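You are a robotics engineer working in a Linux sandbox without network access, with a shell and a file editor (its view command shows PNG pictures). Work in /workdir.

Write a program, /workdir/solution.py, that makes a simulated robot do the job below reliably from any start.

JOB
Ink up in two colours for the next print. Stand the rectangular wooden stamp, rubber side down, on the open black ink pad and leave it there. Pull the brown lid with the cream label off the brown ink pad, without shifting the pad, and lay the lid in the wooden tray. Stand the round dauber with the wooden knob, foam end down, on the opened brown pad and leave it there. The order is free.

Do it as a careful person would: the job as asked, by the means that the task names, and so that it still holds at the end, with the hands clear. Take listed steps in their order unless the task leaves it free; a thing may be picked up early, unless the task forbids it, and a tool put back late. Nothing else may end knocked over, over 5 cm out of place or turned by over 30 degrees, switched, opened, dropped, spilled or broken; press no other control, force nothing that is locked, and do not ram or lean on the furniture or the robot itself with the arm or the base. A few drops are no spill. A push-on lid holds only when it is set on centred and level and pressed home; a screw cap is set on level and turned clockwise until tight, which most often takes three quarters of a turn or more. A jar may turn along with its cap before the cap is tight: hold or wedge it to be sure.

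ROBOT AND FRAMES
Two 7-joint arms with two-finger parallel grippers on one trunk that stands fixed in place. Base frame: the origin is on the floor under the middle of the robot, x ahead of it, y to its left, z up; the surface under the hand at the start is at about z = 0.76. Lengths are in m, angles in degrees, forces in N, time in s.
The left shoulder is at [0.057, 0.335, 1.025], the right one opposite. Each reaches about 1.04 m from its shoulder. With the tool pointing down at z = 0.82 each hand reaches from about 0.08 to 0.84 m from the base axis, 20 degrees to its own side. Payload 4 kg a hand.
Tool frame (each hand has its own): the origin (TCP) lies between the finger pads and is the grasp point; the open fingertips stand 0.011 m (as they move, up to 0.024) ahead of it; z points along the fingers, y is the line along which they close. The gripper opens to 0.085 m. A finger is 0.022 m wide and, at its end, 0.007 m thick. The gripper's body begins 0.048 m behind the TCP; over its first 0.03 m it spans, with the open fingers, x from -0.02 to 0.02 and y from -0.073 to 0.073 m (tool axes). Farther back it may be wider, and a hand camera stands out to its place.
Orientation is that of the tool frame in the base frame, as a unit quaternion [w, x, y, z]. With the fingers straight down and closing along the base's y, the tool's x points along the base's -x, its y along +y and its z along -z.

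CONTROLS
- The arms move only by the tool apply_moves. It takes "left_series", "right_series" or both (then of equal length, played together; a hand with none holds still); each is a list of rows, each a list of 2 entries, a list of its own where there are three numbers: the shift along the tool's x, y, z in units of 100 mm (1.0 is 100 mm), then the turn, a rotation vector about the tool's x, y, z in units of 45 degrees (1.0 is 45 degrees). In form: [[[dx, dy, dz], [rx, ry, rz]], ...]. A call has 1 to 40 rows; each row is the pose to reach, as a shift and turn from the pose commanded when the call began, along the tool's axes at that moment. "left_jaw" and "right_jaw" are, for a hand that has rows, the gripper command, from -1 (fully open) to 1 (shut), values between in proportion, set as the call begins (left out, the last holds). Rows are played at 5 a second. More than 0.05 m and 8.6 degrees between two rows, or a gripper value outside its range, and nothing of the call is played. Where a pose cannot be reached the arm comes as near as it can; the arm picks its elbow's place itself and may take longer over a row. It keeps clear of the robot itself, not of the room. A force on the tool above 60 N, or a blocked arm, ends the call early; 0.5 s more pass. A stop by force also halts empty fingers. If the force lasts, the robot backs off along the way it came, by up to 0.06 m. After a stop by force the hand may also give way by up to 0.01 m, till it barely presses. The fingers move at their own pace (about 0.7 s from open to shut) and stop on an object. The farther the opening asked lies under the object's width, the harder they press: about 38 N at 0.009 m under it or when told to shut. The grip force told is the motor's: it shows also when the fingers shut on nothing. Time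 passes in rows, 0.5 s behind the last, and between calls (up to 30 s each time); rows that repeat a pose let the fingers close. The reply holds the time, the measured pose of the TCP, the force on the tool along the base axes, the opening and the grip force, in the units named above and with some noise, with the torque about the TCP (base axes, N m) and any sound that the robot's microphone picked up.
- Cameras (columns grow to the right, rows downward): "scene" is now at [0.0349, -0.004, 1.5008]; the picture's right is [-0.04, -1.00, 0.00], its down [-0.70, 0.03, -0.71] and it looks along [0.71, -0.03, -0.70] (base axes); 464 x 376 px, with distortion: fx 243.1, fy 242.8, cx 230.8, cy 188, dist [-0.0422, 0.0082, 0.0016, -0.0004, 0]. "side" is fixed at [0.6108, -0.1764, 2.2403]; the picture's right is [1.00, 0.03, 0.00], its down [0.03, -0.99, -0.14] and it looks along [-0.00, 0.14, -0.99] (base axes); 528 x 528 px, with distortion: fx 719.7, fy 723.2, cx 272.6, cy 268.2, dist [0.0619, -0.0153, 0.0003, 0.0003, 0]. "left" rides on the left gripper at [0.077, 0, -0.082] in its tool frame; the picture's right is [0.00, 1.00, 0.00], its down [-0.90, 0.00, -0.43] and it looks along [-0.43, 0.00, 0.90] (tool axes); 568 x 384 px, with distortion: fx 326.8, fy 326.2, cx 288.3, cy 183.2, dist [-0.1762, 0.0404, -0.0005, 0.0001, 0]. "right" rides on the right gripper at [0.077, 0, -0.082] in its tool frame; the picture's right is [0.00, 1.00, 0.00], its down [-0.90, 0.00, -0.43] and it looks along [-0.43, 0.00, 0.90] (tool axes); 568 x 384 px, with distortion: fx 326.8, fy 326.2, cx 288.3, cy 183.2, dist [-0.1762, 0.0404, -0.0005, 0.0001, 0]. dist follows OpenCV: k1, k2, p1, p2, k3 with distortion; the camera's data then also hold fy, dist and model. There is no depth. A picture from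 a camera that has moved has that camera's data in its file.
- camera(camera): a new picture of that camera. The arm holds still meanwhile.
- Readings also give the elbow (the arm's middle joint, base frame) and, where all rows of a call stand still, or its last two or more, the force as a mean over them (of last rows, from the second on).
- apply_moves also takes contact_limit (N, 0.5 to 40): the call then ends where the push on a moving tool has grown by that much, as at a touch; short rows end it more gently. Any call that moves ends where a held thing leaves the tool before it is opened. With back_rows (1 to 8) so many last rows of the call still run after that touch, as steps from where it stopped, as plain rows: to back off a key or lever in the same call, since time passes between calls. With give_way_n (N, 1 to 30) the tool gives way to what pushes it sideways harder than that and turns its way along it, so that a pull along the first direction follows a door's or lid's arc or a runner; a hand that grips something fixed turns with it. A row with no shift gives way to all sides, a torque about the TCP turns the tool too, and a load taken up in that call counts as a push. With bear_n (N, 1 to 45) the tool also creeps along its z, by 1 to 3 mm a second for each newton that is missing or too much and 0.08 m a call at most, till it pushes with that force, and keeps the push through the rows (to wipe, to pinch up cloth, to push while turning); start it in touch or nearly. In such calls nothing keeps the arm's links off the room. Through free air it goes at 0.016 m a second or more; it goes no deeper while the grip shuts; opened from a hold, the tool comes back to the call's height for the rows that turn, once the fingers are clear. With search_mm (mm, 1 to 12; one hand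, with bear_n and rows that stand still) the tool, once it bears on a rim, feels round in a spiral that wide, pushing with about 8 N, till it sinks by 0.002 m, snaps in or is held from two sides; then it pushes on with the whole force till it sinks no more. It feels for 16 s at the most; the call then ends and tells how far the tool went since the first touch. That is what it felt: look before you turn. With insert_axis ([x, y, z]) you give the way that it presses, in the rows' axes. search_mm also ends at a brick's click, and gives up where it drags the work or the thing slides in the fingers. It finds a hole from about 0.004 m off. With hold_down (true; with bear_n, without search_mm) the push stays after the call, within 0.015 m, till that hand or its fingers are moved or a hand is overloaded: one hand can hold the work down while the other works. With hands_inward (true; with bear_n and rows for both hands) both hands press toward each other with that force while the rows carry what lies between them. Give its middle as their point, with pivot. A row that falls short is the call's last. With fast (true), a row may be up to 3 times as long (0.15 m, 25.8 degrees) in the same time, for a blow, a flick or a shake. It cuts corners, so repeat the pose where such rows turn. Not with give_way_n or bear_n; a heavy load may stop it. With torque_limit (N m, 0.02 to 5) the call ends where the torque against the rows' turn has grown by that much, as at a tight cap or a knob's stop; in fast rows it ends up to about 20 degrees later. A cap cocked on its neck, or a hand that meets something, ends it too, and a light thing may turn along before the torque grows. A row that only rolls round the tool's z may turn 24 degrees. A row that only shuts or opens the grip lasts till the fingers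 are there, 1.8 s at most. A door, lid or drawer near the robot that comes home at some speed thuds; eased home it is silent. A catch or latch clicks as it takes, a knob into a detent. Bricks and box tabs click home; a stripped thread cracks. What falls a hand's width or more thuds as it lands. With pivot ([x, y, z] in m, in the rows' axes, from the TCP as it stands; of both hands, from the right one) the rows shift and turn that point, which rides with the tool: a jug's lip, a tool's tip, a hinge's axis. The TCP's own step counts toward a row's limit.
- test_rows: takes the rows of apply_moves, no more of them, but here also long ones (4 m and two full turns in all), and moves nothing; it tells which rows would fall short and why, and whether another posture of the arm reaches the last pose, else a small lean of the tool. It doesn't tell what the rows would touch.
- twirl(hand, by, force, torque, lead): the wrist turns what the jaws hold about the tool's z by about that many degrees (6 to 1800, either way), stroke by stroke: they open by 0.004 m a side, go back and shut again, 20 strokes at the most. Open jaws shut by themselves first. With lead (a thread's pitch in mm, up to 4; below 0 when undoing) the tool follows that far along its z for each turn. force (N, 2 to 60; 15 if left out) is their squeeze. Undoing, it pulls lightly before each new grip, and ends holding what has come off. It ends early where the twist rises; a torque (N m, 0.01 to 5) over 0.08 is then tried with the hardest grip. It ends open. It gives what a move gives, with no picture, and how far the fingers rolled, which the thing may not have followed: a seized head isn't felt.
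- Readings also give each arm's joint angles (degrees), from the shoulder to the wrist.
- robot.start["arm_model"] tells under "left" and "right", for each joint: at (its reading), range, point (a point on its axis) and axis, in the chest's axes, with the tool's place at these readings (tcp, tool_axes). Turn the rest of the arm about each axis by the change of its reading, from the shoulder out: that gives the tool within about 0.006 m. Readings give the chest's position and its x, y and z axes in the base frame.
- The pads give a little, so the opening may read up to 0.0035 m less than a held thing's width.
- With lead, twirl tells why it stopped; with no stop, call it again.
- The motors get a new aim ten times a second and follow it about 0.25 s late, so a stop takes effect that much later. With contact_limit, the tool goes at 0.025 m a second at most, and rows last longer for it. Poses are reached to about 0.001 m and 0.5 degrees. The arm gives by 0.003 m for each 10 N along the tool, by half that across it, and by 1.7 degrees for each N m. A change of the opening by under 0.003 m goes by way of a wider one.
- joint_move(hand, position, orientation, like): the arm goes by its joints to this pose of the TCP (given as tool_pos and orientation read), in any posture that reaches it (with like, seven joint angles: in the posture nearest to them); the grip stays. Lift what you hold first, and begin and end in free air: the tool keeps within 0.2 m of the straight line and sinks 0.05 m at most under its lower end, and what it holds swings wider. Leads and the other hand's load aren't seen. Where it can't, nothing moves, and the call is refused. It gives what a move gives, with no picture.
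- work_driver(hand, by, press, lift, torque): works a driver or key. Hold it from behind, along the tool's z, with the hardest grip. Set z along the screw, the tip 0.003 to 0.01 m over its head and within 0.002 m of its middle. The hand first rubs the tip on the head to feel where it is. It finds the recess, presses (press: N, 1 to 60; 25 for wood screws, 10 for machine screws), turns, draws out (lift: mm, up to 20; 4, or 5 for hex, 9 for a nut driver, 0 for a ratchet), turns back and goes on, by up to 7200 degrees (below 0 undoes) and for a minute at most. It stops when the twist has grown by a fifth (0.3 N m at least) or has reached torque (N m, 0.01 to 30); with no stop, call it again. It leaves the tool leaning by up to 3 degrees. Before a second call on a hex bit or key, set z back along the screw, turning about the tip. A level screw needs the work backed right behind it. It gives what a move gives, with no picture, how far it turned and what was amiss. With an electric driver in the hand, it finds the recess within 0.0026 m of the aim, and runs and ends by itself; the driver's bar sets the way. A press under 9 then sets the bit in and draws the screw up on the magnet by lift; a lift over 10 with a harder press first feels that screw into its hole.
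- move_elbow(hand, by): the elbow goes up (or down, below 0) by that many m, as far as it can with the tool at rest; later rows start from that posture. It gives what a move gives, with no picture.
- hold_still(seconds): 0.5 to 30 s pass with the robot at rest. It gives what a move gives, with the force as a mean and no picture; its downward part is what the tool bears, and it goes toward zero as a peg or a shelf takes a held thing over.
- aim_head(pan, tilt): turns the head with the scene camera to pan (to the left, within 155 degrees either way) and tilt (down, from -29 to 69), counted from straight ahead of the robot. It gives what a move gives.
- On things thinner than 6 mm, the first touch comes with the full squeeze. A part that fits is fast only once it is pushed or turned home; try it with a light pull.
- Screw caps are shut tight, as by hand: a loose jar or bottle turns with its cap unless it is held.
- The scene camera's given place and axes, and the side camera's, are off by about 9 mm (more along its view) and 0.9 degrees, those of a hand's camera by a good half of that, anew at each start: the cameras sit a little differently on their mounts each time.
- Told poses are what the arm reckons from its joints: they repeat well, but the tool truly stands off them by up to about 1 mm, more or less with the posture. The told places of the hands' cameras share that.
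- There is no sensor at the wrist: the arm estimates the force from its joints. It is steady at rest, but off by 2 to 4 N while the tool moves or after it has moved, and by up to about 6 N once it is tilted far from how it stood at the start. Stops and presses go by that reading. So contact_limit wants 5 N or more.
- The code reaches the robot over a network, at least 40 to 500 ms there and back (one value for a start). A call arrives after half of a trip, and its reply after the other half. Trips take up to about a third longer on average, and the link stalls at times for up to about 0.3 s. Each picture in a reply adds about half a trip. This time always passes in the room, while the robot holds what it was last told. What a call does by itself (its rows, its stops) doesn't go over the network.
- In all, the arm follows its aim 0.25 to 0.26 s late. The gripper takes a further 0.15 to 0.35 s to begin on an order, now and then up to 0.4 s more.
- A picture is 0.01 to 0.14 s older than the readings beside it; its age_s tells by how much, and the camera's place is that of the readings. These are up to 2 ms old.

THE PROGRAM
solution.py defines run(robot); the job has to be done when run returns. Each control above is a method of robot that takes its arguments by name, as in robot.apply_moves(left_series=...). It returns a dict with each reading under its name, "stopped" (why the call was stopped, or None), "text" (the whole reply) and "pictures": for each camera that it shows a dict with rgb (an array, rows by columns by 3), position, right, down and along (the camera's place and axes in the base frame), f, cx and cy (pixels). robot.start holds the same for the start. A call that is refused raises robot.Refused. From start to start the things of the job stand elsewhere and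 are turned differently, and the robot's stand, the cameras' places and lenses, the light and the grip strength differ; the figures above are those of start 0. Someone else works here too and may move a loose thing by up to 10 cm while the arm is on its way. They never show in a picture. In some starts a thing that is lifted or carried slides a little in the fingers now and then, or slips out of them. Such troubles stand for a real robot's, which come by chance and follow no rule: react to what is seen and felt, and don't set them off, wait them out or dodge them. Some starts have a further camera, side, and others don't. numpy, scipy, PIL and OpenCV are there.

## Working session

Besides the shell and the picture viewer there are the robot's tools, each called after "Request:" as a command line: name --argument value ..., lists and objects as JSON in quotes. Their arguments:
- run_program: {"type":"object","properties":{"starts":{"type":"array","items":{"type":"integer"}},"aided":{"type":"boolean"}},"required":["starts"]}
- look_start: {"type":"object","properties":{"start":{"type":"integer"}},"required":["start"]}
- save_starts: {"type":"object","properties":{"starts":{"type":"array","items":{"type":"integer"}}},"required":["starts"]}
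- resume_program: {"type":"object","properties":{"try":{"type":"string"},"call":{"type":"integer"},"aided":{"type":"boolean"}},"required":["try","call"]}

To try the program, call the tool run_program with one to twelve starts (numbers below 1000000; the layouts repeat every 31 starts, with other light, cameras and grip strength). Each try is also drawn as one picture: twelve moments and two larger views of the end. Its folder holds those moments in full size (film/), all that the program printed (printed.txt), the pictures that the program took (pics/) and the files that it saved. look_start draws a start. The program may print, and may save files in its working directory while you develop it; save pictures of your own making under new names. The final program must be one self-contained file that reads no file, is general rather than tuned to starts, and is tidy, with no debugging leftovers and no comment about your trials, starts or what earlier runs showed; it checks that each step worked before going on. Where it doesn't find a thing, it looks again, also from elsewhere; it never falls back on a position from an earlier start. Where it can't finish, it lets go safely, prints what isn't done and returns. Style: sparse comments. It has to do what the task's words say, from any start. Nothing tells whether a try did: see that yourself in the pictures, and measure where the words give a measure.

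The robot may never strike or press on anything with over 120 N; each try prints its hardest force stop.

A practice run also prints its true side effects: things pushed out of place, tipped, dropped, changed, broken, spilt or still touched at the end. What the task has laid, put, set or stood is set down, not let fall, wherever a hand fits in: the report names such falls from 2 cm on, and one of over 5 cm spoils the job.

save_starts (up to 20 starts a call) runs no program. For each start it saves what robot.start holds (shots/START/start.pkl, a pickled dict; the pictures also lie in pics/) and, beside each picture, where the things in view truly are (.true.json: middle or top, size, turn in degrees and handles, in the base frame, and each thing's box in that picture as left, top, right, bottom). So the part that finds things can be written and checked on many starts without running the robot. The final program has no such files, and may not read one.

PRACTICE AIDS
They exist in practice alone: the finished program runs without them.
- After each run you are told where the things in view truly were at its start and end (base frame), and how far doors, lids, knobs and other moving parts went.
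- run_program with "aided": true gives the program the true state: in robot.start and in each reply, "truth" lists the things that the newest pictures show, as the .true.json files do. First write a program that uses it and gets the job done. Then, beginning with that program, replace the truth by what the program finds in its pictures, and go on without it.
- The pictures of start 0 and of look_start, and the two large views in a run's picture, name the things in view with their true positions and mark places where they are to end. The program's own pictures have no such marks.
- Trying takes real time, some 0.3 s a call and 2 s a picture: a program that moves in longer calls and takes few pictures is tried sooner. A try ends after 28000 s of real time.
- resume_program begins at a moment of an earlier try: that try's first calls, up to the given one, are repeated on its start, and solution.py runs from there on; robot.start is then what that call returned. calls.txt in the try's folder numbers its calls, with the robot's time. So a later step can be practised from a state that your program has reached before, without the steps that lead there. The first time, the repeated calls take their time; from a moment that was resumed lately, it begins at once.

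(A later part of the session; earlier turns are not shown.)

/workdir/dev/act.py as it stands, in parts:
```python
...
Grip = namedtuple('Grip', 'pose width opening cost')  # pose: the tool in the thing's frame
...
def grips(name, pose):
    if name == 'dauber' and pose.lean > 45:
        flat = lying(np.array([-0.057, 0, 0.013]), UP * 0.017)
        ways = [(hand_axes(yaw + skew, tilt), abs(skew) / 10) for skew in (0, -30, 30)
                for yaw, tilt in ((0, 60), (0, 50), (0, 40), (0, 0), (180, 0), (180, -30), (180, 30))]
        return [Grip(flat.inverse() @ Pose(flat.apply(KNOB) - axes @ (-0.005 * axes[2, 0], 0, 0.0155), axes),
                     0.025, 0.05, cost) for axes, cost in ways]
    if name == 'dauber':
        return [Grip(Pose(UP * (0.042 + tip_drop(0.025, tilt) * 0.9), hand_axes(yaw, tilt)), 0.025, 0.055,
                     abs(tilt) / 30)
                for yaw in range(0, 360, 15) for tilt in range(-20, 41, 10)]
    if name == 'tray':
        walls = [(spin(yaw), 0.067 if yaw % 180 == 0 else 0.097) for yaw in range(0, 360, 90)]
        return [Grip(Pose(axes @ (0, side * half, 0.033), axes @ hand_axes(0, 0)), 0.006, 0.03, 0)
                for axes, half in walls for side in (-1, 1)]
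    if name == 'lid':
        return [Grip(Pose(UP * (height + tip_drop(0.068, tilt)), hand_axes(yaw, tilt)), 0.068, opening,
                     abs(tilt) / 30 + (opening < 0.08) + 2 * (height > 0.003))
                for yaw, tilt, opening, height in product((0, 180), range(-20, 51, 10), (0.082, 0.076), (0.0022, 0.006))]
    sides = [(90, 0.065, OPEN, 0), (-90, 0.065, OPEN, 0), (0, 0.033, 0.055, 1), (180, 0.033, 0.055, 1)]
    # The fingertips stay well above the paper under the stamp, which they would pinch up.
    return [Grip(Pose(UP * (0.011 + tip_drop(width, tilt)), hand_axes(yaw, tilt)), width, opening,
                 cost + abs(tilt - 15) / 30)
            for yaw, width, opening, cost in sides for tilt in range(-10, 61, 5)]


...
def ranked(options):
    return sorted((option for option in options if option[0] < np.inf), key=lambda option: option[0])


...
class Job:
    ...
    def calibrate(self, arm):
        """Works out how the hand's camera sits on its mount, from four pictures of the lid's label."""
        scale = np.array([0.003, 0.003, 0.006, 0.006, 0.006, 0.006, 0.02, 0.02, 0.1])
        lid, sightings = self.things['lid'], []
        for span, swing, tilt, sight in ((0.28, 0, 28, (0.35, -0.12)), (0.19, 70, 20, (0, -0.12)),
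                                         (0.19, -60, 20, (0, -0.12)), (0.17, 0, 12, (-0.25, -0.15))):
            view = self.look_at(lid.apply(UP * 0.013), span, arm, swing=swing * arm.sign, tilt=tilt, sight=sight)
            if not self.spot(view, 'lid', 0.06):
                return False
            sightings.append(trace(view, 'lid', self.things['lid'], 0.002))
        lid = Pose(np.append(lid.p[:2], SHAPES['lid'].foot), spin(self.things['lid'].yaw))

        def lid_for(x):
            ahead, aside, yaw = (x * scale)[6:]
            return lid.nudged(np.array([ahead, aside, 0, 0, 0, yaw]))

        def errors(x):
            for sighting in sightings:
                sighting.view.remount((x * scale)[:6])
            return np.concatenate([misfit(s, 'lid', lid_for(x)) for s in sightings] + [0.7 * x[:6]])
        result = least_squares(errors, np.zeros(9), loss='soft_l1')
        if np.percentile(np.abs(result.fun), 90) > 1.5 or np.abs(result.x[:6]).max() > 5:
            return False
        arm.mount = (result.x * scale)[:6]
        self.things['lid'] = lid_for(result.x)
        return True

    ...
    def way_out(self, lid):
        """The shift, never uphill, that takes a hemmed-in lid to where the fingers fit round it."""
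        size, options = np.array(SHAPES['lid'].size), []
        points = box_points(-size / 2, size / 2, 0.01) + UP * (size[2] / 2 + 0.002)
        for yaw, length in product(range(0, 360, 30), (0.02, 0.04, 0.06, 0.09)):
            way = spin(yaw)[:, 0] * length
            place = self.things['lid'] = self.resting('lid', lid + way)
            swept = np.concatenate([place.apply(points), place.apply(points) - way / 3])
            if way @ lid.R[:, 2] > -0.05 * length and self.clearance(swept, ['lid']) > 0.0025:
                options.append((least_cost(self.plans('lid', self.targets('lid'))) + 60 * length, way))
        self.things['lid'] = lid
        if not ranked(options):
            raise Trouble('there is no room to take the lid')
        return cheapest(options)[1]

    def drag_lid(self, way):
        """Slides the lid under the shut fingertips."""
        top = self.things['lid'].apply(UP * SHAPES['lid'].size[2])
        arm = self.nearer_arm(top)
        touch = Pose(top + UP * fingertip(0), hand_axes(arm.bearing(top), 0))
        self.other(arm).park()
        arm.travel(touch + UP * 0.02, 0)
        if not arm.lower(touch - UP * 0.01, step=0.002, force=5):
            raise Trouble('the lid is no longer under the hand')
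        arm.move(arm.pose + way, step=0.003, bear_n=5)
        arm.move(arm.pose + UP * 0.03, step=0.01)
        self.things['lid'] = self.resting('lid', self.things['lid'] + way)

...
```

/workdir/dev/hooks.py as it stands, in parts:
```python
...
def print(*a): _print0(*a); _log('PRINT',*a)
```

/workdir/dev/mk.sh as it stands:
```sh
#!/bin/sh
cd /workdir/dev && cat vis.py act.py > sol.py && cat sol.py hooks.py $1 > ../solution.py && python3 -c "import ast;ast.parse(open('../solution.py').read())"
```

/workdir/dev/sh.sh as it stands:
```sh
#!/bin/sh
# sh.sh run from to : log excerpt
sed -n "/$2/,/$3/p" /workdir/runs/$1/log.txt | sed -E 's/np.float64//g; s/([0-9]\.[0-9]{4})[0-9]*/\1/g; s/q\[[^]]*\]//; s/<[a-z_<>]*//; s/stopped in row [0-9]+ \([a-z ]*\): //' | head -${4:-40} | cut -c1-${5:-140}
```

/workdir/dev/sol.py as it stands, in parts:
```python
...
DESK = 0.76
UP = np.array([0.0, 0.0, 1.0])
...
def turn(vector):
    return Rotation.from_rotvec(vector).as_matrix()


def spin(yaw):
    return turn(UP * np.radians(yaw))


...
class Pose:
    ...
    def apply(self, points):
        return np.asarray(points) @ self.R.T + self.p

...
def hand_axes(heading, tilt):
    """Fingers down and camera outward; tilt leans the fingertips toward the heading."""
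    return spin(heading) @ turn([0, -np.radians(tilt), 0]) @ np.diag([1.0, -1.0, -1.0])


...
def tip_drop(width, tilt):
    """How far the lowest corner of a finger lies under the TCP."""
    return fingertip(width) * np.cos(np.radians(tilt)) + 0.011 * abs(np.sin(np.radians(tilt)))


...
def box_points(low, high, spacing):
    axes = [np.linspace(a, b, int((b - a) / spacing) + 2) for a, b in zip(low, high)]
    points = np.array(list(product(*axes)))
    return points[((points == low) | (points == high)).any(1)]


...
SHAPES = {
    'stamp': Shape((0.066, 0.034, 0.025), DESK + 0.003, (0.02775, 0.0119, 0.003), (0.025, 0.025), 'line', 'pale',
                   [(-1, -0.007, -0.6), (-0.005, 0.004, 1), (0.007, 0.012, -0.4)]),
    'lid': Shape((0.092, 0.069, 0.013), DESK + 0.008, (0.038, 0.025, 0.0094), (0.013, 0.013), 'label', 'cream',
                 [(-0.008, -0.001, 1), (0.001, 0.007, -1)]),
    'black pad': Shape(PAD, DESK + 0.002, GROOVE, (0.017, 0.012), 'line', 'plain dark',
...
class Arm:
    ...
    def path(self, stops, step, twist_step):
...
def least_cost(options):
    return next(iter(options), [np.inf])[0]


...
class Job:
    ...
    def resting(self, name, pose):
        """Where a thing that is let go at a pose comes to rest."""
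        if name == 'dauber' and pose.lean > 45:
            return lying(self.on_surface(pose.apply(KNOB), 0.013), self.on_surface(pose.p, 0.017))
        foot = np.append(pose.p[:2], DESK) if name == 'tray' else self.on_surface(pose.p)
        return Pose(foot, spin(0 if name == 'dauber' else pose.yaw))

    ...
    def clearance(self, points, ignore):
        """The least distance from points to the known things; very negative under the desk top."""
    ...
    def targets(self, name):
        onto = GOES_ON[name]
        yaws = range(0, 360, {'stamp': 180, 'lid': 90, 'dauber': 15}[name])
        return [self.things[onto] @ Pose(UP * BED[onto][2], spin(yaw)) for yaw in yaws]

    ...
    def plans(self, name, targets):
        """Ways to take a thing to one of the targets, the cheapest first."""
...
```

```bash
cd /workdir/dev && cat vis.py
```

```text
"""Inks up in two colours: stamp on the black pad, brown lid in the tray, dauber on the brown pad."""
import re
from collections import namedtuple
from contextlib import suppress
from copy import copy
from functools import lru_cache
from itertools import islice, product

import cv2
import numpy as np
from scipy import ndimage
from scipy.optimize import least_squares, minimize
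from scipy.spatial.transform import Rotation

DESK = 0.76
UP = np.array([0.0, 0.0, 1.0])


# ---------------------------------------------------------------- geometry

def turn(vector):
    return Rotation.from_rotvec(vector).as_matrix()


def spin(yaw):
    return turn(UP * np.radians(yaw))


def wrap(angle, period=360):
    return (angle + period / 2) % period - period / 2


def distance(a, b):
    return float(np.linalg.norm(np.subtract(a, b)))


class Pose:
    def __init__(self, p, R=np.eye(3)):
        self.p, self.R = np.array(p, float), R

    def __matmul__(self, other):
        return Pose(self.apply(other.p), self.R @ other.R)

    def __add__(self, shift):
        return Pose(self.p + shift, self.R)

    def __sub__(self, shift):
        return Pose(self.p - shift, self.R)

    def inverse(self):
        return Pose(-self.p @ self.R, self.R.T)

    def apply(self, points):
        return np.asarray(points) @ self.R.T + self.p

    def local(self, points):
        return (np.asarray(points) - self.p) @ self.R

    def nudged(self, step, axes=np.eye(3)):
        return Pose(self.p + axes @ step[:3], turn(axes @ step[3:]) @ self.R)

    @property
    def yaw(self):
        return float(np.degrees(np.arctan2(self.R[1, 0], self.R[0, 0])))

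    @property
    def lean(self):
        return float(np.degrees(np.arccos(np.clip(self.R[2, 2], -1, 1))))


def box_distance(points, half, radius=0.0):
    """Signed distance from a centred box with rounded corners."""
    d = np.abs(points) - (np.asarray(half) - radius)
    return np.linalg.norm(np.maximum(d, 0), axis=-1) + np.minimum(d.max(-1), 0) - radius


def hand_axes(heading, tilt):
    """Fingers down and camera outward; tilt leans the fingertips toward the heading."""
    return spin(heading) @ turn([0, -np.radians(tilt), 0]) @ np.diag([1.0, -1.0, -1.0])


def fingertip(width):
    """How far the fingertips stand ahead of the TCP; they swing on a link as they close."""
    return np.sqrt(0.057 ** 2 - (width / 2 - 0.0063) ** 2) - 0.033


def tip_drop(width, tilt):
    """How far the lowest corner of a finger lies under the TCP."""
    return fingertip(width) * np.cos(np.radians(tilt)) + 0.011 * abs(np.sin(np.radians(tilt)))


def hand_boxes(width):
    """Lower and upper corners in the tool frame: fingers, knuckles, palm, wrist and camera."""
    gap, tip = width / 2, fingertip(width)
    half = np.array([[(-0.011, gap, tip - 0.038), (0.011, gap + 0.0135, tip)],
                     [(-0.014, gap + 0.003, tip - 0.065), (0.014, gap + 0.031, tip - 0.033)]])
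    rest = [[(-0.02, -0.073, -0.078), (0.02, 0.073, -0.048)],
            [(-0.04, -0.05, -0.2), (0.04, 0.05, -0.078)],
            [(0.04, -0.025, -0.115), (0.098, 0.025, -0.072)]]
    return np.sort(np.concatenate([half, half * (1, -1, 1), rest]), axis=1)


def box_points(low, high, spacing):
    axes = [np.linspace(a, b, int((b - a) / spacing) + 2) for a, b in zip(low, high)]
    points = np.array(list(product(*axes)))
    return points[((points == low) | (points == high)).any(1)]


# ---------------------------------------------------------------- the things

# A thing's frame lies in the middle of its foot, x along its length.
# mark: half length, half width and corner radius of the outline that is fitted to the picture.
# levels: the outline's height, and its height on a side that faces the camera.
# bands: (from, to, weight) by distance from that outline, for the first rough search.
Shape = namedtuple('Shape', 'size foot mark levels edge feature bands')
SIDE_POINTS = 18
PAD = (0.092, 0.069, 0.017)
GROOVE = (0.0386, 0.02735, 0.004)
SHAPES = {
    'stamp': Shape((0.066, 0.034, 0.025), DESK + 0.003, (0.02775, 0.0119, 0.003), (0.025, 0.025), 'line', 'pale',
                   [(-1, -0.007, -0.6), (-0.005, 0.004, 1), (0.007, 0.012, -0.4)]),
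    'lid': Shape((0.092, 0.069, 0.013), DESK + 0.008, (0.038, 0.025, 0.0094), (0.013, 0.013), 'label', 'cream',
                 [(-0.008, -0.001, 1), (0.001, 0.007, -1)]),
    'black pad': Shape(PAD, DESK + 0.002, GROOVE, (0.017, 0.012), 'line', 'plain dark',
                       [(-1, 0.001, 1), (0.004, 0.014, -1)]),
    'brown pad': Shape(PAD, DESK, GROOVE, (0.017, 0.012), 'line', 'brown',
                       [(-1, 0.006, 1), (0.009, 0.018, -1)]),
    'tray': Shape((0.2, 0.14, 0.025), DESK, (0.1005, 0.0705, 0.004), (0.021, 0.007), 'wall', 'brown',
                  [(-0.025, 0, 1), (0.002, 0.016, -1)]),
    'dauber': Shape((0.034, 0.034, 0.07), DESK, None, None, None, 'wood', None),
}
DAUBER_WOOD = [(0.008, 0.017), (0.0125, 0.017), (0.02, 0.007), (0.038, 0.0075),
               (0.05, 0.0115), (0.057, 0.013), (0.066, 0.0095), (0.07, 0.0055)]  # height, radius
DAUBER_RINGS = np.array([[(r * np.cos(a), r * np.sin(a), z) for a in np.arange(24) * np.pi / 12]
                         for z, r in DAUBER_WOOD])
KNOB = np.array([0, 0, 0.057])

# How far a fit may move a pose: shifts (m) and turns (rad).
FLAT = np.array([0.03, 0.03, 0.001, 0, 0, 1])
SLIDE = np.array([0.03, 0.03, 0, 0, 0, 1])
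LEVEL = np.array([0.03, 0.03, 0.02, 0, 0, 1])
LOOSE = np.array([0.03, 0.03, 0.02, 0.15, 0.15, 1])
HELD = np.array([0.01, 0.003, 0.01, 0.03, 0.2, 0.03])


def body(name, pose):
    """Points whose hull is the thing; the first half of them lie on its foot."""
    a, b, height = SHAPES[name].size
    if name == 'dauber':
        rim = DAUBER_RINGS[0, :, :2]
        return pose.apply([(x, y, 0) for x, y in rim] + [(0.7 * x, 0.7 * y, height) for x, y in rim])
    return pose.apply([(x, y, z) for z in (0, height) for x in (-a / 2, a / 2) for y in (-b / 2, b / 2)])


def lying(knob, foot):
    """The dauber on its side, from the middles of its knob and its foot."""
    x, y, z = knob - foot
    axes = spin(np.degrees(np.arctan2(y, x))) @ turn([0, np.arctan2(np.hypot(x, y), z), 0])
    return Pose(knob - axes @ KNOB, axes)


# ---------------------------------------------------------------- pictures

class View:
    """A hand camera's picture with its colours balanced and its mounting error taken out."""

    def __init__(self, picture, mount, gains, tool, width):
        self.picture = picture
        self.rgb = cv2.GaussianBlur(picture['rgb'].astype(np.float32), (0, 0), 0.6) * np.float32(gains)
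        self.matrix = np.array([[picture['f'], 0, picture['cx']], [0, picture['fy'], picture['cy']], [0, 0, 1]])
        self.lens = np.array(picture['dist'], float)
        self.told = Pose(picture['position'], np.column_stack([picture[k] for k in ('right', 'down', 'along')]))
        self.remount(mount)
        self.clear = np.pad(np.ones(np.array(self.rgb.shape[:2]) - 4, np.uint8), 2)
        for low, high in hand_boxes(width)[:4]:
            self.hide(tool.apply(box_points(low, high, 0.02)))

    def hide(self, body):
        cv2.fillConvexPoly(self.clear, cv2.convexHull(np.int32(self.project(body))), 0)

    def without(self, bodies):
        view = copy(self)
        view.clear = self.clear.copy()
        for body in bodies:
            view.hide(body)
        return view

    def remount(self, mount):
        self.eye = self.told @ Pose(mount[:3], turn(mount[3:]))

    def project(self, points):
        q = self.eye.local(points)
        x, y = (np.clip(q[..., i] / np.maximum(q[..., 2], 1e-3), -1.4, 1.4) for i in (0, 1))
        k1, k2, p1, p2 = self.lens[:4]
        r = x * x + y * y
        bulge = 1 + k1 * r + k2 * r * r
        bent = np.stack([x * bulge + 2 * p1 * x * y + p2 * (r + 2 * x * x),
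                         y * bulge + 2 * p2 * x * y + p1 * (r + 2 * y * y)], -1)
        return bent * np.diag(self.matrix)[:2] + self.matrix[:2, 2]

    def rays(self, pixels):
        """Directions in the camera's own axes."""
        flat = cv2.undistortPoints(np.float64(pixels).reshape(-1, 1, 2), self.matrix, self.lens)[:, 0]
        return np.column_stack([flat, np.ones(len(flat))])

    def shows(self, points):
        pixels = np.clip(np.rint(self.project(points)), 0, np.array(self.clear.shape[::-1]) - 1).astype(int)
        return self.clear[pixels[..., 1], pixels[..., 0]] > 0

    def colours(self, points):
        pixels = np.float32(self.project(points))
        return cv2.remap(self.rgb, pixels[..., 0], pixels[..., 1], cv2.INTER_LINEAR, borderMode=cv2.BORDER_REPLICATE)


def grey_gains(picture):
    """Channel gains that make the desk, the commonest surface, neutral."""
    rgb = cv2.blur(picture['rgb'].astype(np.float32), (7, 7))[::4, ::4].reshape(-1, 3)
    rgb = rgb[(rgb.min(1) > 45) & (rgb.max(1) < 220)]
    cast = np.log(rgb / rgb[:, 1:2])
    centre = np.zeros(3)
    for spread in (0.3, 0.15, 0.06):
        near = np.abs(cast - centre).max(1) < spread
        if near.any():
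            centre = np.median(cast[near], 0)
    return np.exp(-centre)


def light(rgb):
    return np.log(rgb.mean(-1) + 10)


def warmth(rgb):
    return (rgb[..., 0] - rgb[..., 2]) / (rgb.sum(-1) + 30)


def feature(name, rgb):
    if name == 'cream':
        return np.log(rgb[..., 2] + 10) - 2 * warmth(rgb)
    if name == 'pale':
        return light(rgb) + 6 * np.clip((rgb[..., 1] - rgb[..., 2]) / (rgb.sum(-1) + 30), 0, 0.07)
    if name == 'plain dark':
        return -cv2.dilate(light(rgb), np.ones((9, 9)))
    if name == 'brown':
        return np.clip(warmth(rgb) / 0.12, 0, 1)
    red, green, blue = np.moveaxis(rgb, -1, 0)
    wood = np.clip(350 * (green - blue - 0.5 * np.abs(red - green)) / (green + 40), 0, 55)
    glare = rgb.mean(-1) > 215  # Glare has no colour; it counts as wood where wood surrounds it.
    return np.where(glare, cv2.morphologyEx(wood, cv2.MORPH_CLOSE, np.ones((31, 31))), wood)


def outline(mark):
    """Points on the straight sides of a mark, and their outward normals."""
    a, b, r = mark
    points, normals = [], []
    for side, t in product((-1, 1), np.linspace(-1, 1, SIDE_POINTS)):
        points += [(side * a, t * (b - r), 0), (t * (a - r), side * b, 0)]
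        normals += [(side, 0, 0), (0, side, 0)]
    return np.array(points), np.array(normals, float)


Trace = namedtuple('Trace', 'view rays heights sides hidden')


def trace(view, name, pose, reach):
    """Finds the thing's outline in the picture, up to reach from where pose puts it."""
    shape = SHAPES[name]
    points, normals = outline(shape.mark)
    facing = ((pose.local(view.eye.p) - points) * normals).sum(1) > 0
    points[:, 2] = np.where(facing, shape.levels[1], shape.levels[0])
    pixel = distance(view.eye.p, pose.p) / view.picture['f']
    step = max(pixel, 0.0005) / 3
    arm = 6
    offsets = np.arange(-int(reach / step) - 2 * arm, int(reach / step) + 2 * arm + 1) * step
    probes = pose.apply(points[:, None] + offsets[:, None] * normals[:, None])
    rgb = view.colours(probes)
    if shape.edge == 'line':
        profile = light(rgb)
        response = np.minimum(np.roll(profile, arm, 1), np.roll(profile, -arm, 1)) - profile
        least = 0.04
    else:
        if shape.edge == 'label':
            profile = ndimage.grey_closing(np.sqrt(rgb[..., 2]) / 10, size=(1, int(0.002 / step) | 1))
        else:
            profile = np.clip(warmth(rgb) * 6, 0, 1.2)
        response = np.roll(profile, arm, 1) - np.roll(profile, -arm, 1)
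        response = ndimage.gaussian_filter1d(response, 3, axis=1)
        least = 0.15
    response = np.where(np.abs(offsets) <= reach, response, -1) * view.shows(probes)
    nearness = (1 - 0.5 * (offsets / reach) ** 2).clip(0.1)
    best = (np.tanh(response / (6 * least)) * nearness).argmax(1).clip(arm, len(offsets) - arm)
    rows = np.arange(len(points))
    for _ in range(arm - 2):
        best += np.stack([response[rows, best + k] for k in (-1, 0, 1)]).argmax(0) - 1
    before, peak, after = (response[rows, best + k] for k in (-1, 0, 1))
    fine = (0.5 * (before - after) / np.minimum(before - 2 * peak + after, -1e-6)).clip(-0.5, 0.5)
    found = pose.apply(points + (offsets[best] + fine * step)[:, None] * normals)
    keep = (peak > least) & (np.minimum(before, after) > 0)
    sides = np.tile([0, 1], len(points) // 2) + 2 * (rows >= len(points) // 2)
    hidden = ~view.shows(probes[:, np.abs(offsets) < 2 * pixel]).all(1) & ~keep
    return Trace(view, view.rays(view.project(found))[keep], points[keep, 2], sides[keep], sides[hidden])


def misfit(found, name, pose):
    """How far each traced point lies from the outline, in pixels."""
    eye = pose.inverse() @ found.view.eye
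    rays = found.rays @ eye.R.T
    points = eye.p + rays * ((found.heights - eye.p[2]) / rays[:, 2])[:, None]
    a, b, r = SHAPES[name].mark
    return box_distance(points[:, :2], (a, b), r) * found.view.picture['f'] / np.linalg.norm(eye.p)


def fit_outline(view, name, pose, freedom, axes, reach):
    tolerance = 2.5 if name == 'tray' else 1.0
    step = np.zeros(6)
    for span in (reach, reach / 2, reach / 4, reach / 4):
        found = trace(view, name, pose.nudged(step * freedom, axes), max(span, 0.002))

        def errors(x):
            return np.append(misfit(found, name, pose.nudged(x * freedom, axes)) / tolerance, x / 2)
        step = least_squares(errors, step, loss='cauchy', f_scale=max(0.5, span / 0.003), max_nfev=12).x
    pose = pose.nudged(step * freedom, axes)
    hits = np.bincount(found.sides[np.abs(misfit(found, name, pose)) < tolerance], minlength=4) / SIDE_POINTS
    hidden = np.bincount(found.hidden, minlength=4) / SIDE_POINTS
    # A hidden stretch counts half as much as the stretches in view do.
    shares = hits + 0.5 * hidden * hits.mean() / max(1 - hidden.mean(), 0.33)
    return pose, float(min(shares.mean(), np.sort(shares)[1] + 0.2))


def has_its_colours(view, name, pose):
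    shape = SHAPES[name]
    points, normals = outline(shape.mark)

    def band(measure, offset):
        places = pose.apply(points + offset * normals + UP * shape.size[2])
        return np.where(view.shows(places), measure(view.colours(places[None])[0]), np.nan)

    def typical(values, share=50):
        return np.nanpercentile(values, share) if np.isfinite(values).any() else np.nan
    if name == 'lid':
        return typical(band(warmth, 0.004)) > 0.055 and typical(band(light, -0.005) - band(light, 0.004)) > 0.3
    if name == 'stamp':
        lettered = typical(band(light, -0.008) - band(light, 0.002), 20) < -0.2
        return lettered and (typical(band(warmth, 0.002)) > 0.03 or typical(band(light, 0.002)) > 5.4)
    tint, brightness = typical(band(warmth, -0.004)), typical(band(light, -0.004))
    if name == 'black pad':
        return tint < 0.05 and brightness < 4.9 and typical(abs(band(light, -0.004) - band(light, -0.007))) < 0.12
    return tint > 0.08 and tint > 1.5 * typical(band(warmth, 0.018), 35) and brightness < 5.1


def cut_out(image, low, size):
    return cv2.warpAffine(image, np.float32([[1, 0, -low[0]], [0, 1, -low[1]]]), tuple(size), flags=cv2.INTER_NEAREST)


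def silhouette_match(view, wood, pose, doubt=0.4):
    """How well the dauber's silhouette covers the wood-coloured patch there, and no more."""
    rings = view.project(pose.apply(DAUBER_RINGS))
    fringe = int(0.008 * view.picture['f'] / max(distance(view.eye.p, pose.p), 0.1)) + 1
    low = rings.min((0, 1)).astype(int) - fringe
    size = rings.max((0, 1)).astype(int) + fringe + 1 - low
    patch, clear = cut_out(wood, low, size), cut_out(view.clear, low, size)
    mask = np.zeros(patch.shape, np.uint8)
    for pair in zip(rings, rings[1:]):
        cv2.fillConvexPoly(mask, cv2.convexHull(np.int32((np.concatenate(pair) - low) * 16)), 255, cv2.LINE_AA, 4)
    mask = cv2.erode(mask, np.ones((3, 3))) / np.float32(255)
    ring = cv2.dilate(mask, np.ones((2 * fringe + 1,) * 2)) - mask
    inside, outside = mask * clear, ring * clear
    if inside.sum() < 0.6 * mask.sum() + 20 or outside.max() < 1:
        return 0.0
    level, ground = (patch * inside).sum() / inside.sum(), np.median(patch[outside > 0.5])
    woody = np.clip((patch - ground) / max(level - ground, 20) * 2 - 0.5, 0, 1)
    spill = (woody * outside).sum() + doubt * (ring - outside).sum()
    return float((woody * inside).sum() / (inside.sum() + spill) * np.clip((level - ground) / 25, 0, 1))


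def fit_dauber(view, pose, freedom, axes):
    wood = feature('wood', view.rgb)
    doubt = 0 if freedom is HELD else 0.4
    free = np.flatnonzero(freedom[:5] if pose.lean < 45 else freedom)

    def moved(x):
        step = np.zeros(6)
        step[free] = x
        return pose.nudged(step * freedom, axes)

    def cost(x):
        return 0.02 * (x @ x) - silhouette_match(view, wood, moved(x), doubt)
    x = np.zeros(len(free))
    for size in (0.3, 0.1):
        result = minimize(cost, x, method='Nelder-Mead',
                          options=dict(initial_simplex=x + size * np.eye(len(x) + 1, len(x)), xatol=0.005, fatol=1))
        x = result.x
    return moved(x), -float(result.fun)


def fit(view, name, pose, freedom=FLAT, axes=np.eye(3)):
    """Refines a pose; gives it back with a score from 0 to 1."""
    if name == 'dauber':
        return fit_dauber(view, pose, freedom, axes)
    best, best_score = pose, 0.0
    for reach in (0.004, 0.01):
        fitted, score = fit_outline(view, name, pose, freedom, axes, reach)
        if score > best_score and has_its_colours(view, name, fitted):
            best, best_score = fitted, score
        if best_score > 0.93:
            break
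    return best, best_score


def side_kernels(shape, yaw, half, cell):
    """One filter for each side of a thing's mark, made of the shape's bands."""
    patch = np.stack(np.meshgrid(*[np.arange(-half, half + 1) * cell] * 2, indexing='ij'), -1) @ spin(yaw)[:2, :2]
    d = box_distance(patch, shape.mark[:2], shape.mark[2])
    scaled = patch / shape.mark[:2]
    side = np.concatenate([scaled, -scaled], -1).argmax(-1)
    kernels = np.zeros((4,) + d.shape, np.float32)
    for k, (low, high, weight) in product(range(4), shape.bands):
        band = (side == k) & (d >= low) & (d < high)
        kernels[k] += band * weight / band.sum()
    return kernels


def guesses(view, name, middle, radius, count):
    """The likeliest places of a thing within radius of middle, from the picture laid flat."""
    shape, cell = SHAPES[name], 0.004 if name == 'tray' else 0.002
    half = int((np.hypot(*shape.size[:2]) / 2 + 0.015) / cell)
    cells = int(radius / cell) + half + 2
    span = (np.arange(-2 * cells, 2 * cells) + 0.5) * cell / 2
    fine = np.stack(np.meshgrid(span, span, [0.0], indexing='ij'), -1)[:, :, 0] + middle
    lift = UP * shape.size[2] * (0.5 if name == 'dauber' else 1)
    image, grid = (cv2.resize(np.float32(a), None, fx=0.5, fy=0.5, interpolation=cv2.INTER_AREA)
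                   for a in (feature(shape.feature, view.colours(fine + lift)), fine))
    shown = view.shows(grid + lift)
    if not shown.any():
        return []
    image[~shown] = np.median(image[shown])

    def peaks(score):
        score = score * shown * (np.linalg.norm(grid - middle, axis=-1) <= radius)
        found = np.argwhere((score == ndimage.maximum_filter(score, 9)) & (score > max(0, 0.2 * score.max())))
        return sorted(map(tuple, found), key=lambda at: -score[at])
    if name == 'dauber':
        blobs = peaks(cv2.GaussianBlur(image, (0, 0), 4) - cv2.GaussianBlur(image, (0, 0), 12))
        return [Pose(grid[at]) for at in blobs[:count]]
    yaws = np.arange(-90, 90, 7.5)
    kernels = [side_kernels(shape, yaw, half, cell) for yaw in yaws]
    scores = np.array([cv2.filter2D(image, -1, k.sum(0)) for k in kernels])
    found = []
    for i, j in peaks(scores.max(0))[:40]:
        k = scores[:, i, j].argmax()
        sides = (kernels[k] * image[i - half:i + half + 1, j - half:j + half + 1]).sum((1, 2))
        found.append((np.sort(sides)[:2].sum(), Pose(grid[i, j], spin(yaws[k]))))
    return [pose for _, pose in sorted(found, key=lambda f: -f[0])[:count]]


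def refine(view, name, pose):
    """Fits a thing that rests somewhere; the stamp and the lid may lie at any height or lean."""
    if name == 'dauber':
        return fit(view, name, pose, SLIDE)
    if name not in ('stamp', 'lid'):
        fitted, score = fit(view, name, pose)
        return Pose(np.append(fitted.p[:2], pose.p[2]), fitted.R), score
    level, score = fit(view, name, Pose(pose.p, spin(pose.yaw)), LEVEL)
    leaning, leaning_score = fit(view, name, level if pose.lean < 1 else pose, LOOSE)
    if leaning.lean > 6 and leaning_score >= score:
        return leaning, leaning_score
    return level, score


def fit_held(view, name, tool, held):
    """Fits a thing between the fingers, where it may have slid down or swung."""
    best, best_score = tool @ held, 0.0
    for slide, swing in product((0, 0.009, 0.018), (0, 0.3, -0.3)):
        start = tool @ Pose(np.zeros(3), turn([0, swing, 0])) @ held - UP * slide
        pose, score = fit(view, name, start, HELD, tool.R)
        if score > best_score + 0.03:
            best, best_score = pose, score
        if best_score > 0.72:
            break
    return best, best_score
```

```bash
cd /workdir/dev && python3 - <<'E'
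s=open('act.py').read()
old="""        return [Grip(Pose(UP * (height + tip_drop(0.068, tilt)), hand_axes(yaw, tilt)), 0.068, opening,
                     abs(tilt) / 30 + (opening < 0.08) + 2 * (height > 0.003))
                for yaw, tilt, opening, height in product((0, 180), range(-20, 51, 10), (0.082, 0.076), (0.0022, 0.006))]
"""
new="""        ways = product((0, 180), range(-20, 51, 10), (0.082, 0.076), (0.0022, 0.006))
        return [Grip(Pose(UP * (height + tip_drop(0.068, tilt)), hand_axes(yaw, tilt)), 0.068, opening,
                     abs(tilt) / 30 + (opening < 0.08) + 2 * (height > 0.003)) for yaw, tilt, opening, height in ways]
"""
assert old in s
s=s.replace(old,new)
open('act.py','w').write(s)
E
cat x9.py; ls /workdir | head -50; ls /workdir/tries 2>/dev/null | tail -20
```

```text
_wrap(Job,'drag_lid',lambda s,o,way:print('  drag',np.round(way,3).tolist()))
def run(robot):
    job=Job(robot); job.prepare(); job.see_to('lid')
    def tr(*n): return [(x['name'][:4],x['centre'],x['tilt']) for x in robot.camera(camera='scene')['truth'] if x['name'] in n and abs(x['centre'][0]-job.things['brown pad'].p[0])<0.17]
    pad,tray=job.things['brown pad'],job.things['tray']
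    line=np.linspace(pad.p,tray.p,300); rim=next(p for p in line if box_distance(tray.local(p)[:2],(0.1,0.07))<0)
    u=(tray.p-pad.p)/distance(tray.p,pad.p)
    for k,(p,yaw) in enumerate([(rim-u*0.04,10),(rim-u*0.02,-20),(rim-u*0.005,5),(rim+u*0.02,30),(pad.p+u*0.076,3),(pad.p+u*0.048,0)]):
        try:
            job.locate('lid')
            tg=[Pose((*p[:2],DESK+0.026),spin(yaw+y)) for y in (0,180)]
            arm,grip=job.best_grip('lid',tg); job.take(arm,'lid',grip)
            g=job.aim(arm,tg); job.carry(arm,g); job.things['lid']=job.resting('lid',arm.pose@arm.load.held)
            arm.set_width(0.085); arm.load=None
        except (Trouble,robot.Refused,TypeError) as e:
            print('X',e)
        job.withdraw()
        print('CASE',k,tr('ink pad lid'))
        job.attempts['lid']=4; job.see_to('lid')
        print(' ->','lid' in job.done,job.attempts['lid']-4,[c[1][:2] for c in tr('sepia ink pad','tray for finished cards')])
        if 'lid' not in job.done: break
dev
pics
runs
shots
solution.py
start0
```

```bash
cd /workdir/dev && cat > wo.py <<'E'
import sys; sys.path.insert(0,'.')
exec(open('sol.py').read())
class R: 
    start={}
job=Job(R())
job.things={'brown pad':Pose((0.54,0,DESK),spin(0)),'tray':Pose((0.526,0.186,DESK),spin(30))}
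lid=job.things['lid']=Pose((0.553,0.065,DESK+0.009),turn([-np.radians(12),0,0]))
size=np.array(SHAPES['lid'].size)
points = box_points(-size / 2, size / 2, 0.01) + UP * (size[2] / 2 + 0.002)
for yaw in range(0,360,30):
    for length in (0.04,0.06,0.09,0.12):
        way=spin(yaw)[:,0]*length
        place=job.things['lid']=job.resting('lid',lid+way)
        c=[job.clearance(place.apply(points)-way*f,['lid']) for f in (0,1/3,2/3)]
        if c[0]>0.002: print(yaw,length,np.round(c,4),round(float(way@lid.R[:,2]/length),3),round(least_cost(job.plans('lid',job.targets('lid'))),2))
E
./mk.sh; python3 wo.py; ls ../runs | tail -8; grep -n "CASE\|lid:" ../runs/030_start20/printed.txt | head; ./sh.sh 2>/dev/null | head -1; grep -n "lid" ../runs/030_start20/log.txt | tail -12 | cut -c1-200
```

```text
0 0.09 [ 0.011 -0.004 -0.004] 0.0 0.36
0 0.12 [ 0.041  0.001 -0.004] 0.0 0.35
240 0.04 [0.002 0.002 0.002] -0.18 1.17
240 0.06 [0.002 0.002 0.002] -0.18 1.18
240 0.09 [0.002 0.002 0.002] -0.18 1.26
270 0.04 [0.002 0.002 0.002] -0.208 1.16
270 0.06 [0.002 0.002 0.002] -0.208 1.13
270 0.09 [0.002 0.002 0.002] -0.208 1.3
300 0.04 [0.002 0.002 0.002] -0.18 1.15
330 0.12 [ 0.0249 -0.0085 -0.0085] -0.104 0.39
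028_start310008
029_start2
029_start20
029_start9
030_start2
030_start20
030_start4
030_start9
1:CASE 0 [('ink ', [0.553, 0.065, 0.776], 12)]
2:lid: there is no room to take the lid
3:lid: there is no room to take the lid
4:lid: there is no room to take the lid
5:lid: there is no room to take the lid
122:PRINT lid: there is no room to take the lid
125:SPOT 30 lid True [0.5524, 0.0645, 0.7709] y23.1 l12.0 [0.93, 1.0] look_close<locate<is_placed
126:PLACED lid False [-0.0371, -0.1181, 0.0109] y-7.2 l12.0
129:PRINT lid: there is no room to take the lid
132:SPOT 32 lid True [0.5525, 0.0646, 0.7709] y23.1 l11.9 [0.93, 1.0] look_close<locate<is_placed
133:PLACED lid False [-0.0365, -0.1178, 0.0109] y-7.2 l11.9
136:PRINT lid: there is no room to take the lid
139:SPOT 34 lid True [0.5527, 0.0647, 0.7708] y23.1 l11.9 [0.93, 1.0] look_close<locate<is_placed
140:PLACED lid False [-0.0368, -0.1179, 0.0108] y-7.2 l11.9
143:PRINT lid: there is no room to take the lid
146:SPOT 36 lid True [0.5527, 0.0645, 0.7705] y23.1 l12.0 [0.93, 1.0] look_close<locate<is_placed
147:PLACED lid False [-0.037, -0.1182, 0.0105] y-7.2 l12.0
```

```bash
cd /workdir/dev && cp act.py act_v4.py && python3 - <<'E'
s=open('act.py').read()
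old=s[s.index("        size, options = np.array(SHAPES['lid'].size), []\n"):s.index("        self.things['lid'] = lid\n        if not ranked(options):")]
new="""        size, options = np.array(SHAPES['lid'].size), []
        points = box_points(-size / 2, size / 2, 0.01) + UP * (size[2] / 2 + 0.002)
        gap = min(self.clearance(lid.apply(points), ['lid']) - 0.001, 0.0025)
        for yaw, length in product(range(0, 360, 15), (0.02, 0.04, 0.06, 0.09, 0.12)):
            way = spin(yaw)[:, 0] * length
            place = self.things['lid'] = self.resting('lid', lid + way)
            swept = np.concatenate([lid.apply(points) + way * share for share in (0.25, 0.5, 0.75)])
            passes = way @ lid.R[:, 2] > -0.1 * length and self.clearance(swept, ['lid']) > gap
            if passes and self.clearance(place.apply(points), ['lid']) > 0.0025:
                options.append((least_cost(self.plans('lid', self.targets('lid'))) + 60 * length, way))
"""
s=s.replace(old,new)
open('act.py','w').write(s)
E
./mk.sh; cat > wo.py <<'E'
import sys,time; sys.path.insert(0,'.')
exec(open('sol.py').read())
class R: 
    start={}
job=Job(R())
job.things={'brown pad':Pose((0.54,0,DESK),spin(0)),'tray':Pose((0.526,0.186,DESK),spin(30))}
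for ax in (0,23):
    lid=job.things['lid']=Pose((0.5525,0.0646,0.7709),spin(ax)@turn([-np.radians(12),0,0])@spin(23-ax))
    t=time.time()
    try: print(job.way_out(lid))
    except Trouble as e: print(e)
    print(time.time()-t)
E
python3 wo.py; grep -n "ink pad\|tray" ../runs/030_start20/*.txt | grep -v log.txt | head -5 | cut -c1-400; grep -n "brown pad" ../runs/030_start20/log.txt | head -3 | cut -c1-200;  grep -n "SPOT .* tray" ../runs/030_start20/log.txt | tail -1 | cut -c1-200; grep -n "SPOT .* lid" ../runs/030_start20/log.txt | sed -n 8,10p | cut -c1-200
```

```text
[0.08693332 0.02329371 0.        ]
0.2571389675140381
[0.08693332 0.02329371 0.        ]
0.24962162971496582
142:SPOT 35 tray True [0.5249, 0.1852, 0.76] y30.3 l0.0 [0.9] look_close<locate<place
22:SPOT 9 lid True [0.5431, -0.0006, 0.7788] y-0.1 l0.0 [1.0, 1.0] calibrate<prepare<run
24:SPOT 10 lid True [0.5386, 0.0037, 0.7788] y0.0 l0.0 [1.0, 1.0] calibrate<prepare<run
26:SPOT 11 lid True [0.543, 0.0035, 0.7765] y0.2 l0.0 [1.0, 1.0] calibrate<prepare<run
```

```bash
cd /workdir/dev && ./mk.sh x9.py && awk 'length>120{print FILENAME": "FNR}' sol.py
```

```text
(no output)
```

Request:
run_program --starts '[20,4,11]' --aided true

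```text
start 20: the program ran to its end; ended at 800 s after 503 calls; force stops 0; side effects: sepia pad was pushed out of place; picture: runs/031_start20/film.png
truly, at the start (base frame, m): wooden stamp middle [0.765, 0.183, 0.776], turned -90.0 degrees; black ink pad middle [0.809, -0.009, 0.771], turned -74.0 degrees; sepia ink pad middle [0.54, 0.0, 0.768], turned 0.0 degrees; tray for finished cards middle [0.526, 0.186, 0.772], turned 30.0 degrees; ink dauber middle [0.675, -0.362, 0.795], turned -100.0 degrees; ink pad lid middle [0.54, 0.0, 0.775], turned 0.0 degrees; square acrylic block middle [0.702, -0.021, 0.77], turned -77.0 degrees; white tag middle [0.69, -0.46, 0.76], turned -96.0 degrees; long lettering stamp middle [0.702, -0.021, 0.764], turned 103.0 degrees; pink ledger card middle [0.765, 0.183, 0.763], turned -82.0 degrees; scrap paper sheet middle [0.805, 0.223, 0.763], its own corners [[0.672, 0.369, 0.763], [0.715, 0.046, 0.763], [0.939, 0.076, 0.763], [0.896, 0.399, 0.763]], 100% lying open; ink pad lid middle [0.764, -0.128, 0.766], turned -4.0 degrees; heat tool switch middle [0.81, -0.471, 0.82], slid to 0.0 (shut 0.0, open 0.012); heat tool middle [0.81, -0.458, 0.788], turned -90.0 degrees; kraft backing card middle [0.685, -0.6, 0.76], turned -86.0 degrees; heat tool cord middle [0.612, -0.646, 0.765]
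truly, at the end (base frame, m): wooden stamp middle [0.765, 0.183, 0.776], turned -90.0 degrees; black ink pad middle [0.809, -0.009, 0.771], turned -74.0 degrees; sepia ink pad middle [0.6, -0.01, 0.768], turned 11.0 degrees; tray for finished cards middle [0.525, 0.19, 0.772], turned 29.0 degrees; ink dauber middle [0.675, -0.362, 0.795], turned -100.0 degrees; ink pad lid middle [0.521, 0.186, 0.771], turned -60.0 degrees; pink ledger card middle [0.765, 0.183, 0.763], turned -82.0 degrees; white tag middle [0.69, -0.46, 0.76], turned -96.0 degrees; square acrylic block middle [0.702, -0.021, 0.77], turned -77.0 degrees; long lettering stamp middle [0.702, -0.021, 0.764], turned 103.0 degrees; scrap paper sheet middle [0.805, 0.223, 0.763], its own corners [[0.672, 0.369, 0.763], [0.715, 0.046, 0.763], [0.939, 0.076, 0.763], [0.896, 0.399, 0.763]], 100% lying open; heat tool cord middle [0.612, -0.646, 0.765]; kraft backing card middle [0.685, -0.6, 0.76], turned -86.0 degrees; heat tool switch middle [0.81, -0.471, 0.82], slid to 0.0 (shut 0.0, open 0.012); heat tool middle [0.81, -0.458, 0.788], turned -90.0 degrees; craft mat middle [0.899, 0.216, 0.761], turned -90.0 degrees
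truly, parts that move: heat tool switch slides from 0 (shut) to 12 (open) mm: 0 at the start, 0 to 0 on the way, 0 at the end
CASE 0 [('ink ', [0.551, 0.07, 0.775], 12)]
  drag [0.058, 0.016, 0.0]
  drag [0.087, 0.023, 0.0]
  drag [0.09, 0.0, 0.0]
 -> True 4 [[0.555, -0.006], [0.526, 0.186]]
CASE 1 [('ink ', [0.542, 0.073, 0.781], 16)]
 -> True 1 [[0.555, -0.006], [0.526, 0.186]]
CASE 2 [('ink ', [0.537, 0.076, 0.779], 23)]
  drag [0.09, 0.0, 0.0]
lid: the lid has moved
lid: the lid has moved
 -> True 4 [[0.555, -0.006], [0.526, 0.186]]
CASE 3 [('ink ', [0.525, 0.142, 0.783], 18)]
 -> True 1 [[0.555, -0.006], [0.526, 0.186]]
CASE 4 [('ink ', [0.535, 0.069, 0.78], 18)]
  drag [0.12, 0.0, 0.0]
  drag [0.09, 0.0, 0.0]
  drag [0.058, 0.016, 0.0]
 -> True 4 [[0.6, -0.01], [0.526, 0.188]]
CASE 5 [('ink ', [0.535, 0.052, 0.77], 7)]
 -> True 1 [[0.6, -0.01], [0.525, 0.19]]

start 4: the program ran to its end; ended at 527 s after 394 calls; force stops 0; side effects: none; picture: runs/031_start4/film.png
truly, at the start (base frame, m): wooden stamp middle [0.765, 0.183, 0.776], turned -90.0 degrees; black ink pad middle [0.809, -0.009, 0.771], turned -74.0 degrees; sepia ink pad middle [0.54, 0.0, 0.768], turned 0.0 degrees; tray for finished cards middle [0.495, 0.215, 0.772], turned -25.0 degrees; ink dauber middle [0.473, -0.197, 0.795], turned 10.0 degrees; ink pad lid middle [0.54, 0.0, 0.775], turned 0.0 degrees; pink ledger card middle [0.766, 0.183, 0.763], turned -82.0 degrees; square acrylic block middle [0.702, -0.022, 0.77], turned -77.0 degrees; long lettering stamp middle [0.702, -0.022, 0.764], turned 103.0 degrees; scrap paper sheet middle [0.806, 0.222, 0.763], its own corners [[0.672, 0.369, 0.763], [0.715, 0.046, 0.763], [0.939, 0.076, 0.763], [0.896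, 0.399, 0.763]], 100% lying open; ink pad lid middle [0.764, -0.128, 0.766], turned -4.0 degrees; white tag middle [0.69, -0.46, 0.76], turned -96.0 degrees
truly, at the end (base frame, m): wooden stamp middle [0.765, 0.183, 0.776], turned -90.0 degrees; black ink pad middle [0.809, -0.009, 0.771], turned -74.0 degrees; sepia ink pad middle [0.541, 0.002, 0.768], turned -1.0 degrees; tray for finished cards middle [0.495, 0.215, 0.772], turned -25.0 degrees; ink dauber middle [0.473, -0.197, 0.795], turned 10.0 degrees; ink pad lid middle [0.495, 0.214, 0.771], turned -25.0 degrees; white tag middle [0.69, -0.46, 0.76], turned -96.0 degrees; pink ledger card middle [0.766, 0.183, 0.763], turned -82.0 degrees; heat tool cord middle [0.612, -0.646, 0.765]; kraft backing card middle [0.685, -0.6, 0.76], turned -86.0 degrees; square acrylic block middle [0.702, -0.022, 0.77], turned -77.0 degrees; long lettering stamp middle [0.702, -0.022, 0.764], turned 103.0 degrees; scrap paper sheet middle [0.806, 0.222, 0.763], its own corners [[0.672, 0.369, 0.763], [0.715, 0.046, 0.763], [0.939, 0.076, 0.763], [0.896, 0.399, 0.763]], 100% lying open; heat tool switch middle [0.81, -0.471, 0.82], slid to 0.0 (shut 0.0, open 0.012); heat tool middle [0.81, -0.458, 0.788], turned -90.0 degrees
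truly, parts that move: heat tool switch slides from 0 (shut) to 12 (open) mm: 0 at the start, 0 to 0 on the way, 0 at the end
CASE 0 [('ink ', [0.524, 0.09, 0.779], 22)]
 -> True 1 [[0.541, 0.001], [0.495, 0.215]]
CASE 1 [('ink ', [0.515, 0.106, 0.779], 22)]
 -> True 1 [[0.541, 0.001], [0.495, 0.215]]
CASE 2 [('ink ', [0.533, 0.106, 0.779], 22)]
 -> True 1 [[0.541, 0.001], [0.495, 0.215]]
CASE 3 [('ink ', [0.513, 0.155, 0.786], 16)]
 -> True 1 [[0.541, 0.001], [0.495, 0.215]]
CASE 4 [('ink ', [0.519, 0.071, 0.766], 0)]
  drag [-0.039, 0.01, 0.0]
 -> True 2 [[0.541, 0.001], [0.495, 0.215]]
CASE 5 [('ink ', [0.531, 0.053, 0.775], 15)]
 -> True 1 [[0.541, 0.002], [0.495, 0.215]]

start 11: the program ran to its end; ended at 654 s after 432 calls; force stops 0; side effects: sepia pad was pushed out of place; card tray was pushed out of place; picture: runs/031_start11/film.png
truly, at the start (base frame, m): wooden stamp middle [0.765, 0.183, 0.776], turned -90.0 degrees; black ink pad middle [0.809, -0.009, 0.771], turned -74.0 degrees; sepia ink pad middle [0.54, 0.0, 0.768], turned 0.0 degrees; tray for finished cards middle [0.515, 0.177, 0.772], turned 48.0 degrees; ink dauber middle [0.535, -0.362, 0.795], turned 47.0 degrees; white tag middle [0.69, -0.46, 0.76], turned -96.0 degrees; ink pad lid middle [0.54, 0.0, 0.775], turned 0.0 degrees; ink pad lid middle [0.764, -0.128, 0.766], turned -4.0 degrees; pink ledger card middle [0.765, 0.183, 0.763], turned -82.0 degrees; scrap paper sheet middle [0.805, 0.223, 0.763], its own corners [[0.672, 0.369, 0.763], [0.715, 0.046, 0.763], [0.939, 0.076, 0.763], [0.896, 0.399, 0.763]], 100% lying open; square acrylic block middle [0.702, -0.021, 0.77], turned -77.0 degrees; heat tool middle [0.81, -0.458, 0.788], turned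 -90.0 degrees; long lettering stamp middle [0.702, -0.021, 0.764], turned 103.0 degrees; long acrylic block middle [0.87, -0.25, 0.765], turned -6.0 degrees; kraft backing card middle [0.685, -0.6, 0.76], turned -86.0 degrees; heat tool cord middle [0.612, -0.646, 0.765]
truly, at the end (base frame, m): wooden stamp middle [0.765, 0.183, 0.776], turned -90.0 degrees; black ink pad middle [0.809, -0.009, 0.771], turned -74.0 degrees; sepia ink pad middle [0.595, 0.02, 0.768], turned 6.0 degrees; tray for finished cards middle [0.554, 0.222, 0.772], turned 53.0 degrees; ink dauber middle [0.535, -0.362, 0.795], turned 47.0 degrees; ink pad lid middle [0.554, 0.224, 0.771], turned -37.0 degrees; pink ledger card middle [0.765, 0.183, 0.763], turned -82.0 degrees; scrap paper sheet middle [0.805, 0.223, 0.763], its own corners [[0.672, 0.369, 0.763], [0.715, 0.046, 0.763], [0.939, 0.076, 0.763], [0.896, 0.399, 0.763]], 100% lying open; white tag middle [0.69, -0.46, 0.76], turned -96.0 degrees; square acrylic block middle [0.702, -0.021, 0.77], turned -77.0 degrees; long lettering stamp middle [0.702, -0.021, 0.764], turned 103.0 degrees; heat tool cord middle [0.612, -0.646, 0.765]; kraft backing card middle [0.685, -0.6, 0.76], turned -86.0 degrees; heat tool middle [0.81, -0.458, 0.788], turned -90.0 degrees; craft mat middle [0.899, 0.216, 0.761], turned -90.0 degrees
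CASE 0 [('ink ', [0.526, 0.08, 0.779], 22)]
  drag [0.087, 0.023, 0.0]
 -> True 2 [[0.541, 0.002], [0.544, 0.218]]
CASE 1 [('ink ', [0.524, 0.089, 0.779], 22)]
 -> True 1 [[0.541, 0.002], [0.544, 0.218]]
CASE 2 [('ink ', [0.53, 0.086, 0.779], 22)]
 -> True 1 [[0.541, 0.002], [0.544, 0.218]]
CASE 3 [('ink ', [0.523, 0.13, 0.791], 0)]
 -> True 1 [[0.541, 0.002], [0.544, 0.218]]
CASE 4 [('ink ', [0.532, 0.083, 0.779], 22)]
  drag [0.09, 0.0, 0.0]
 -> True 2 [[0.541, 0.002], [0.554, 0.223]]
CASE 5 [('ink ', [0.534, 0.052, 0.776], 15)]
  drag [0.087, 0.023, 0.0]
 -> True 2 [[0.595, 0.02], [0.554, 0.222]]
```

```bash
cd /workdir/dev && python3 - <<'E'
s=open('act.py').read()
old='''        """Slides the lid under the shut fingertips."""
        top = self.things['lid'].apply(UP * SHAPES['lid'].size[2])
'''
new='''        """Slides the lid under the shut fingertips, which bear on its low side to spare what it leans on."""
        lid = self.things['lid']
        top = lid.apply(np.append(np.clip(-0.2 * lid.R[2, :2], -0.022, 0.022), SHAPES['lid'].size[2]))
'''
assert old in s
s=s.replace(old,new)
s=s.replace("self.things['lid'] = self.resting('lid', self.things['lid'] + way)","self.things['lid'] = self.resting('lid', lid + way)")
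open('act.py','w').write(s)
E
./mk.sh x9.py
```

```text
(no output)
```

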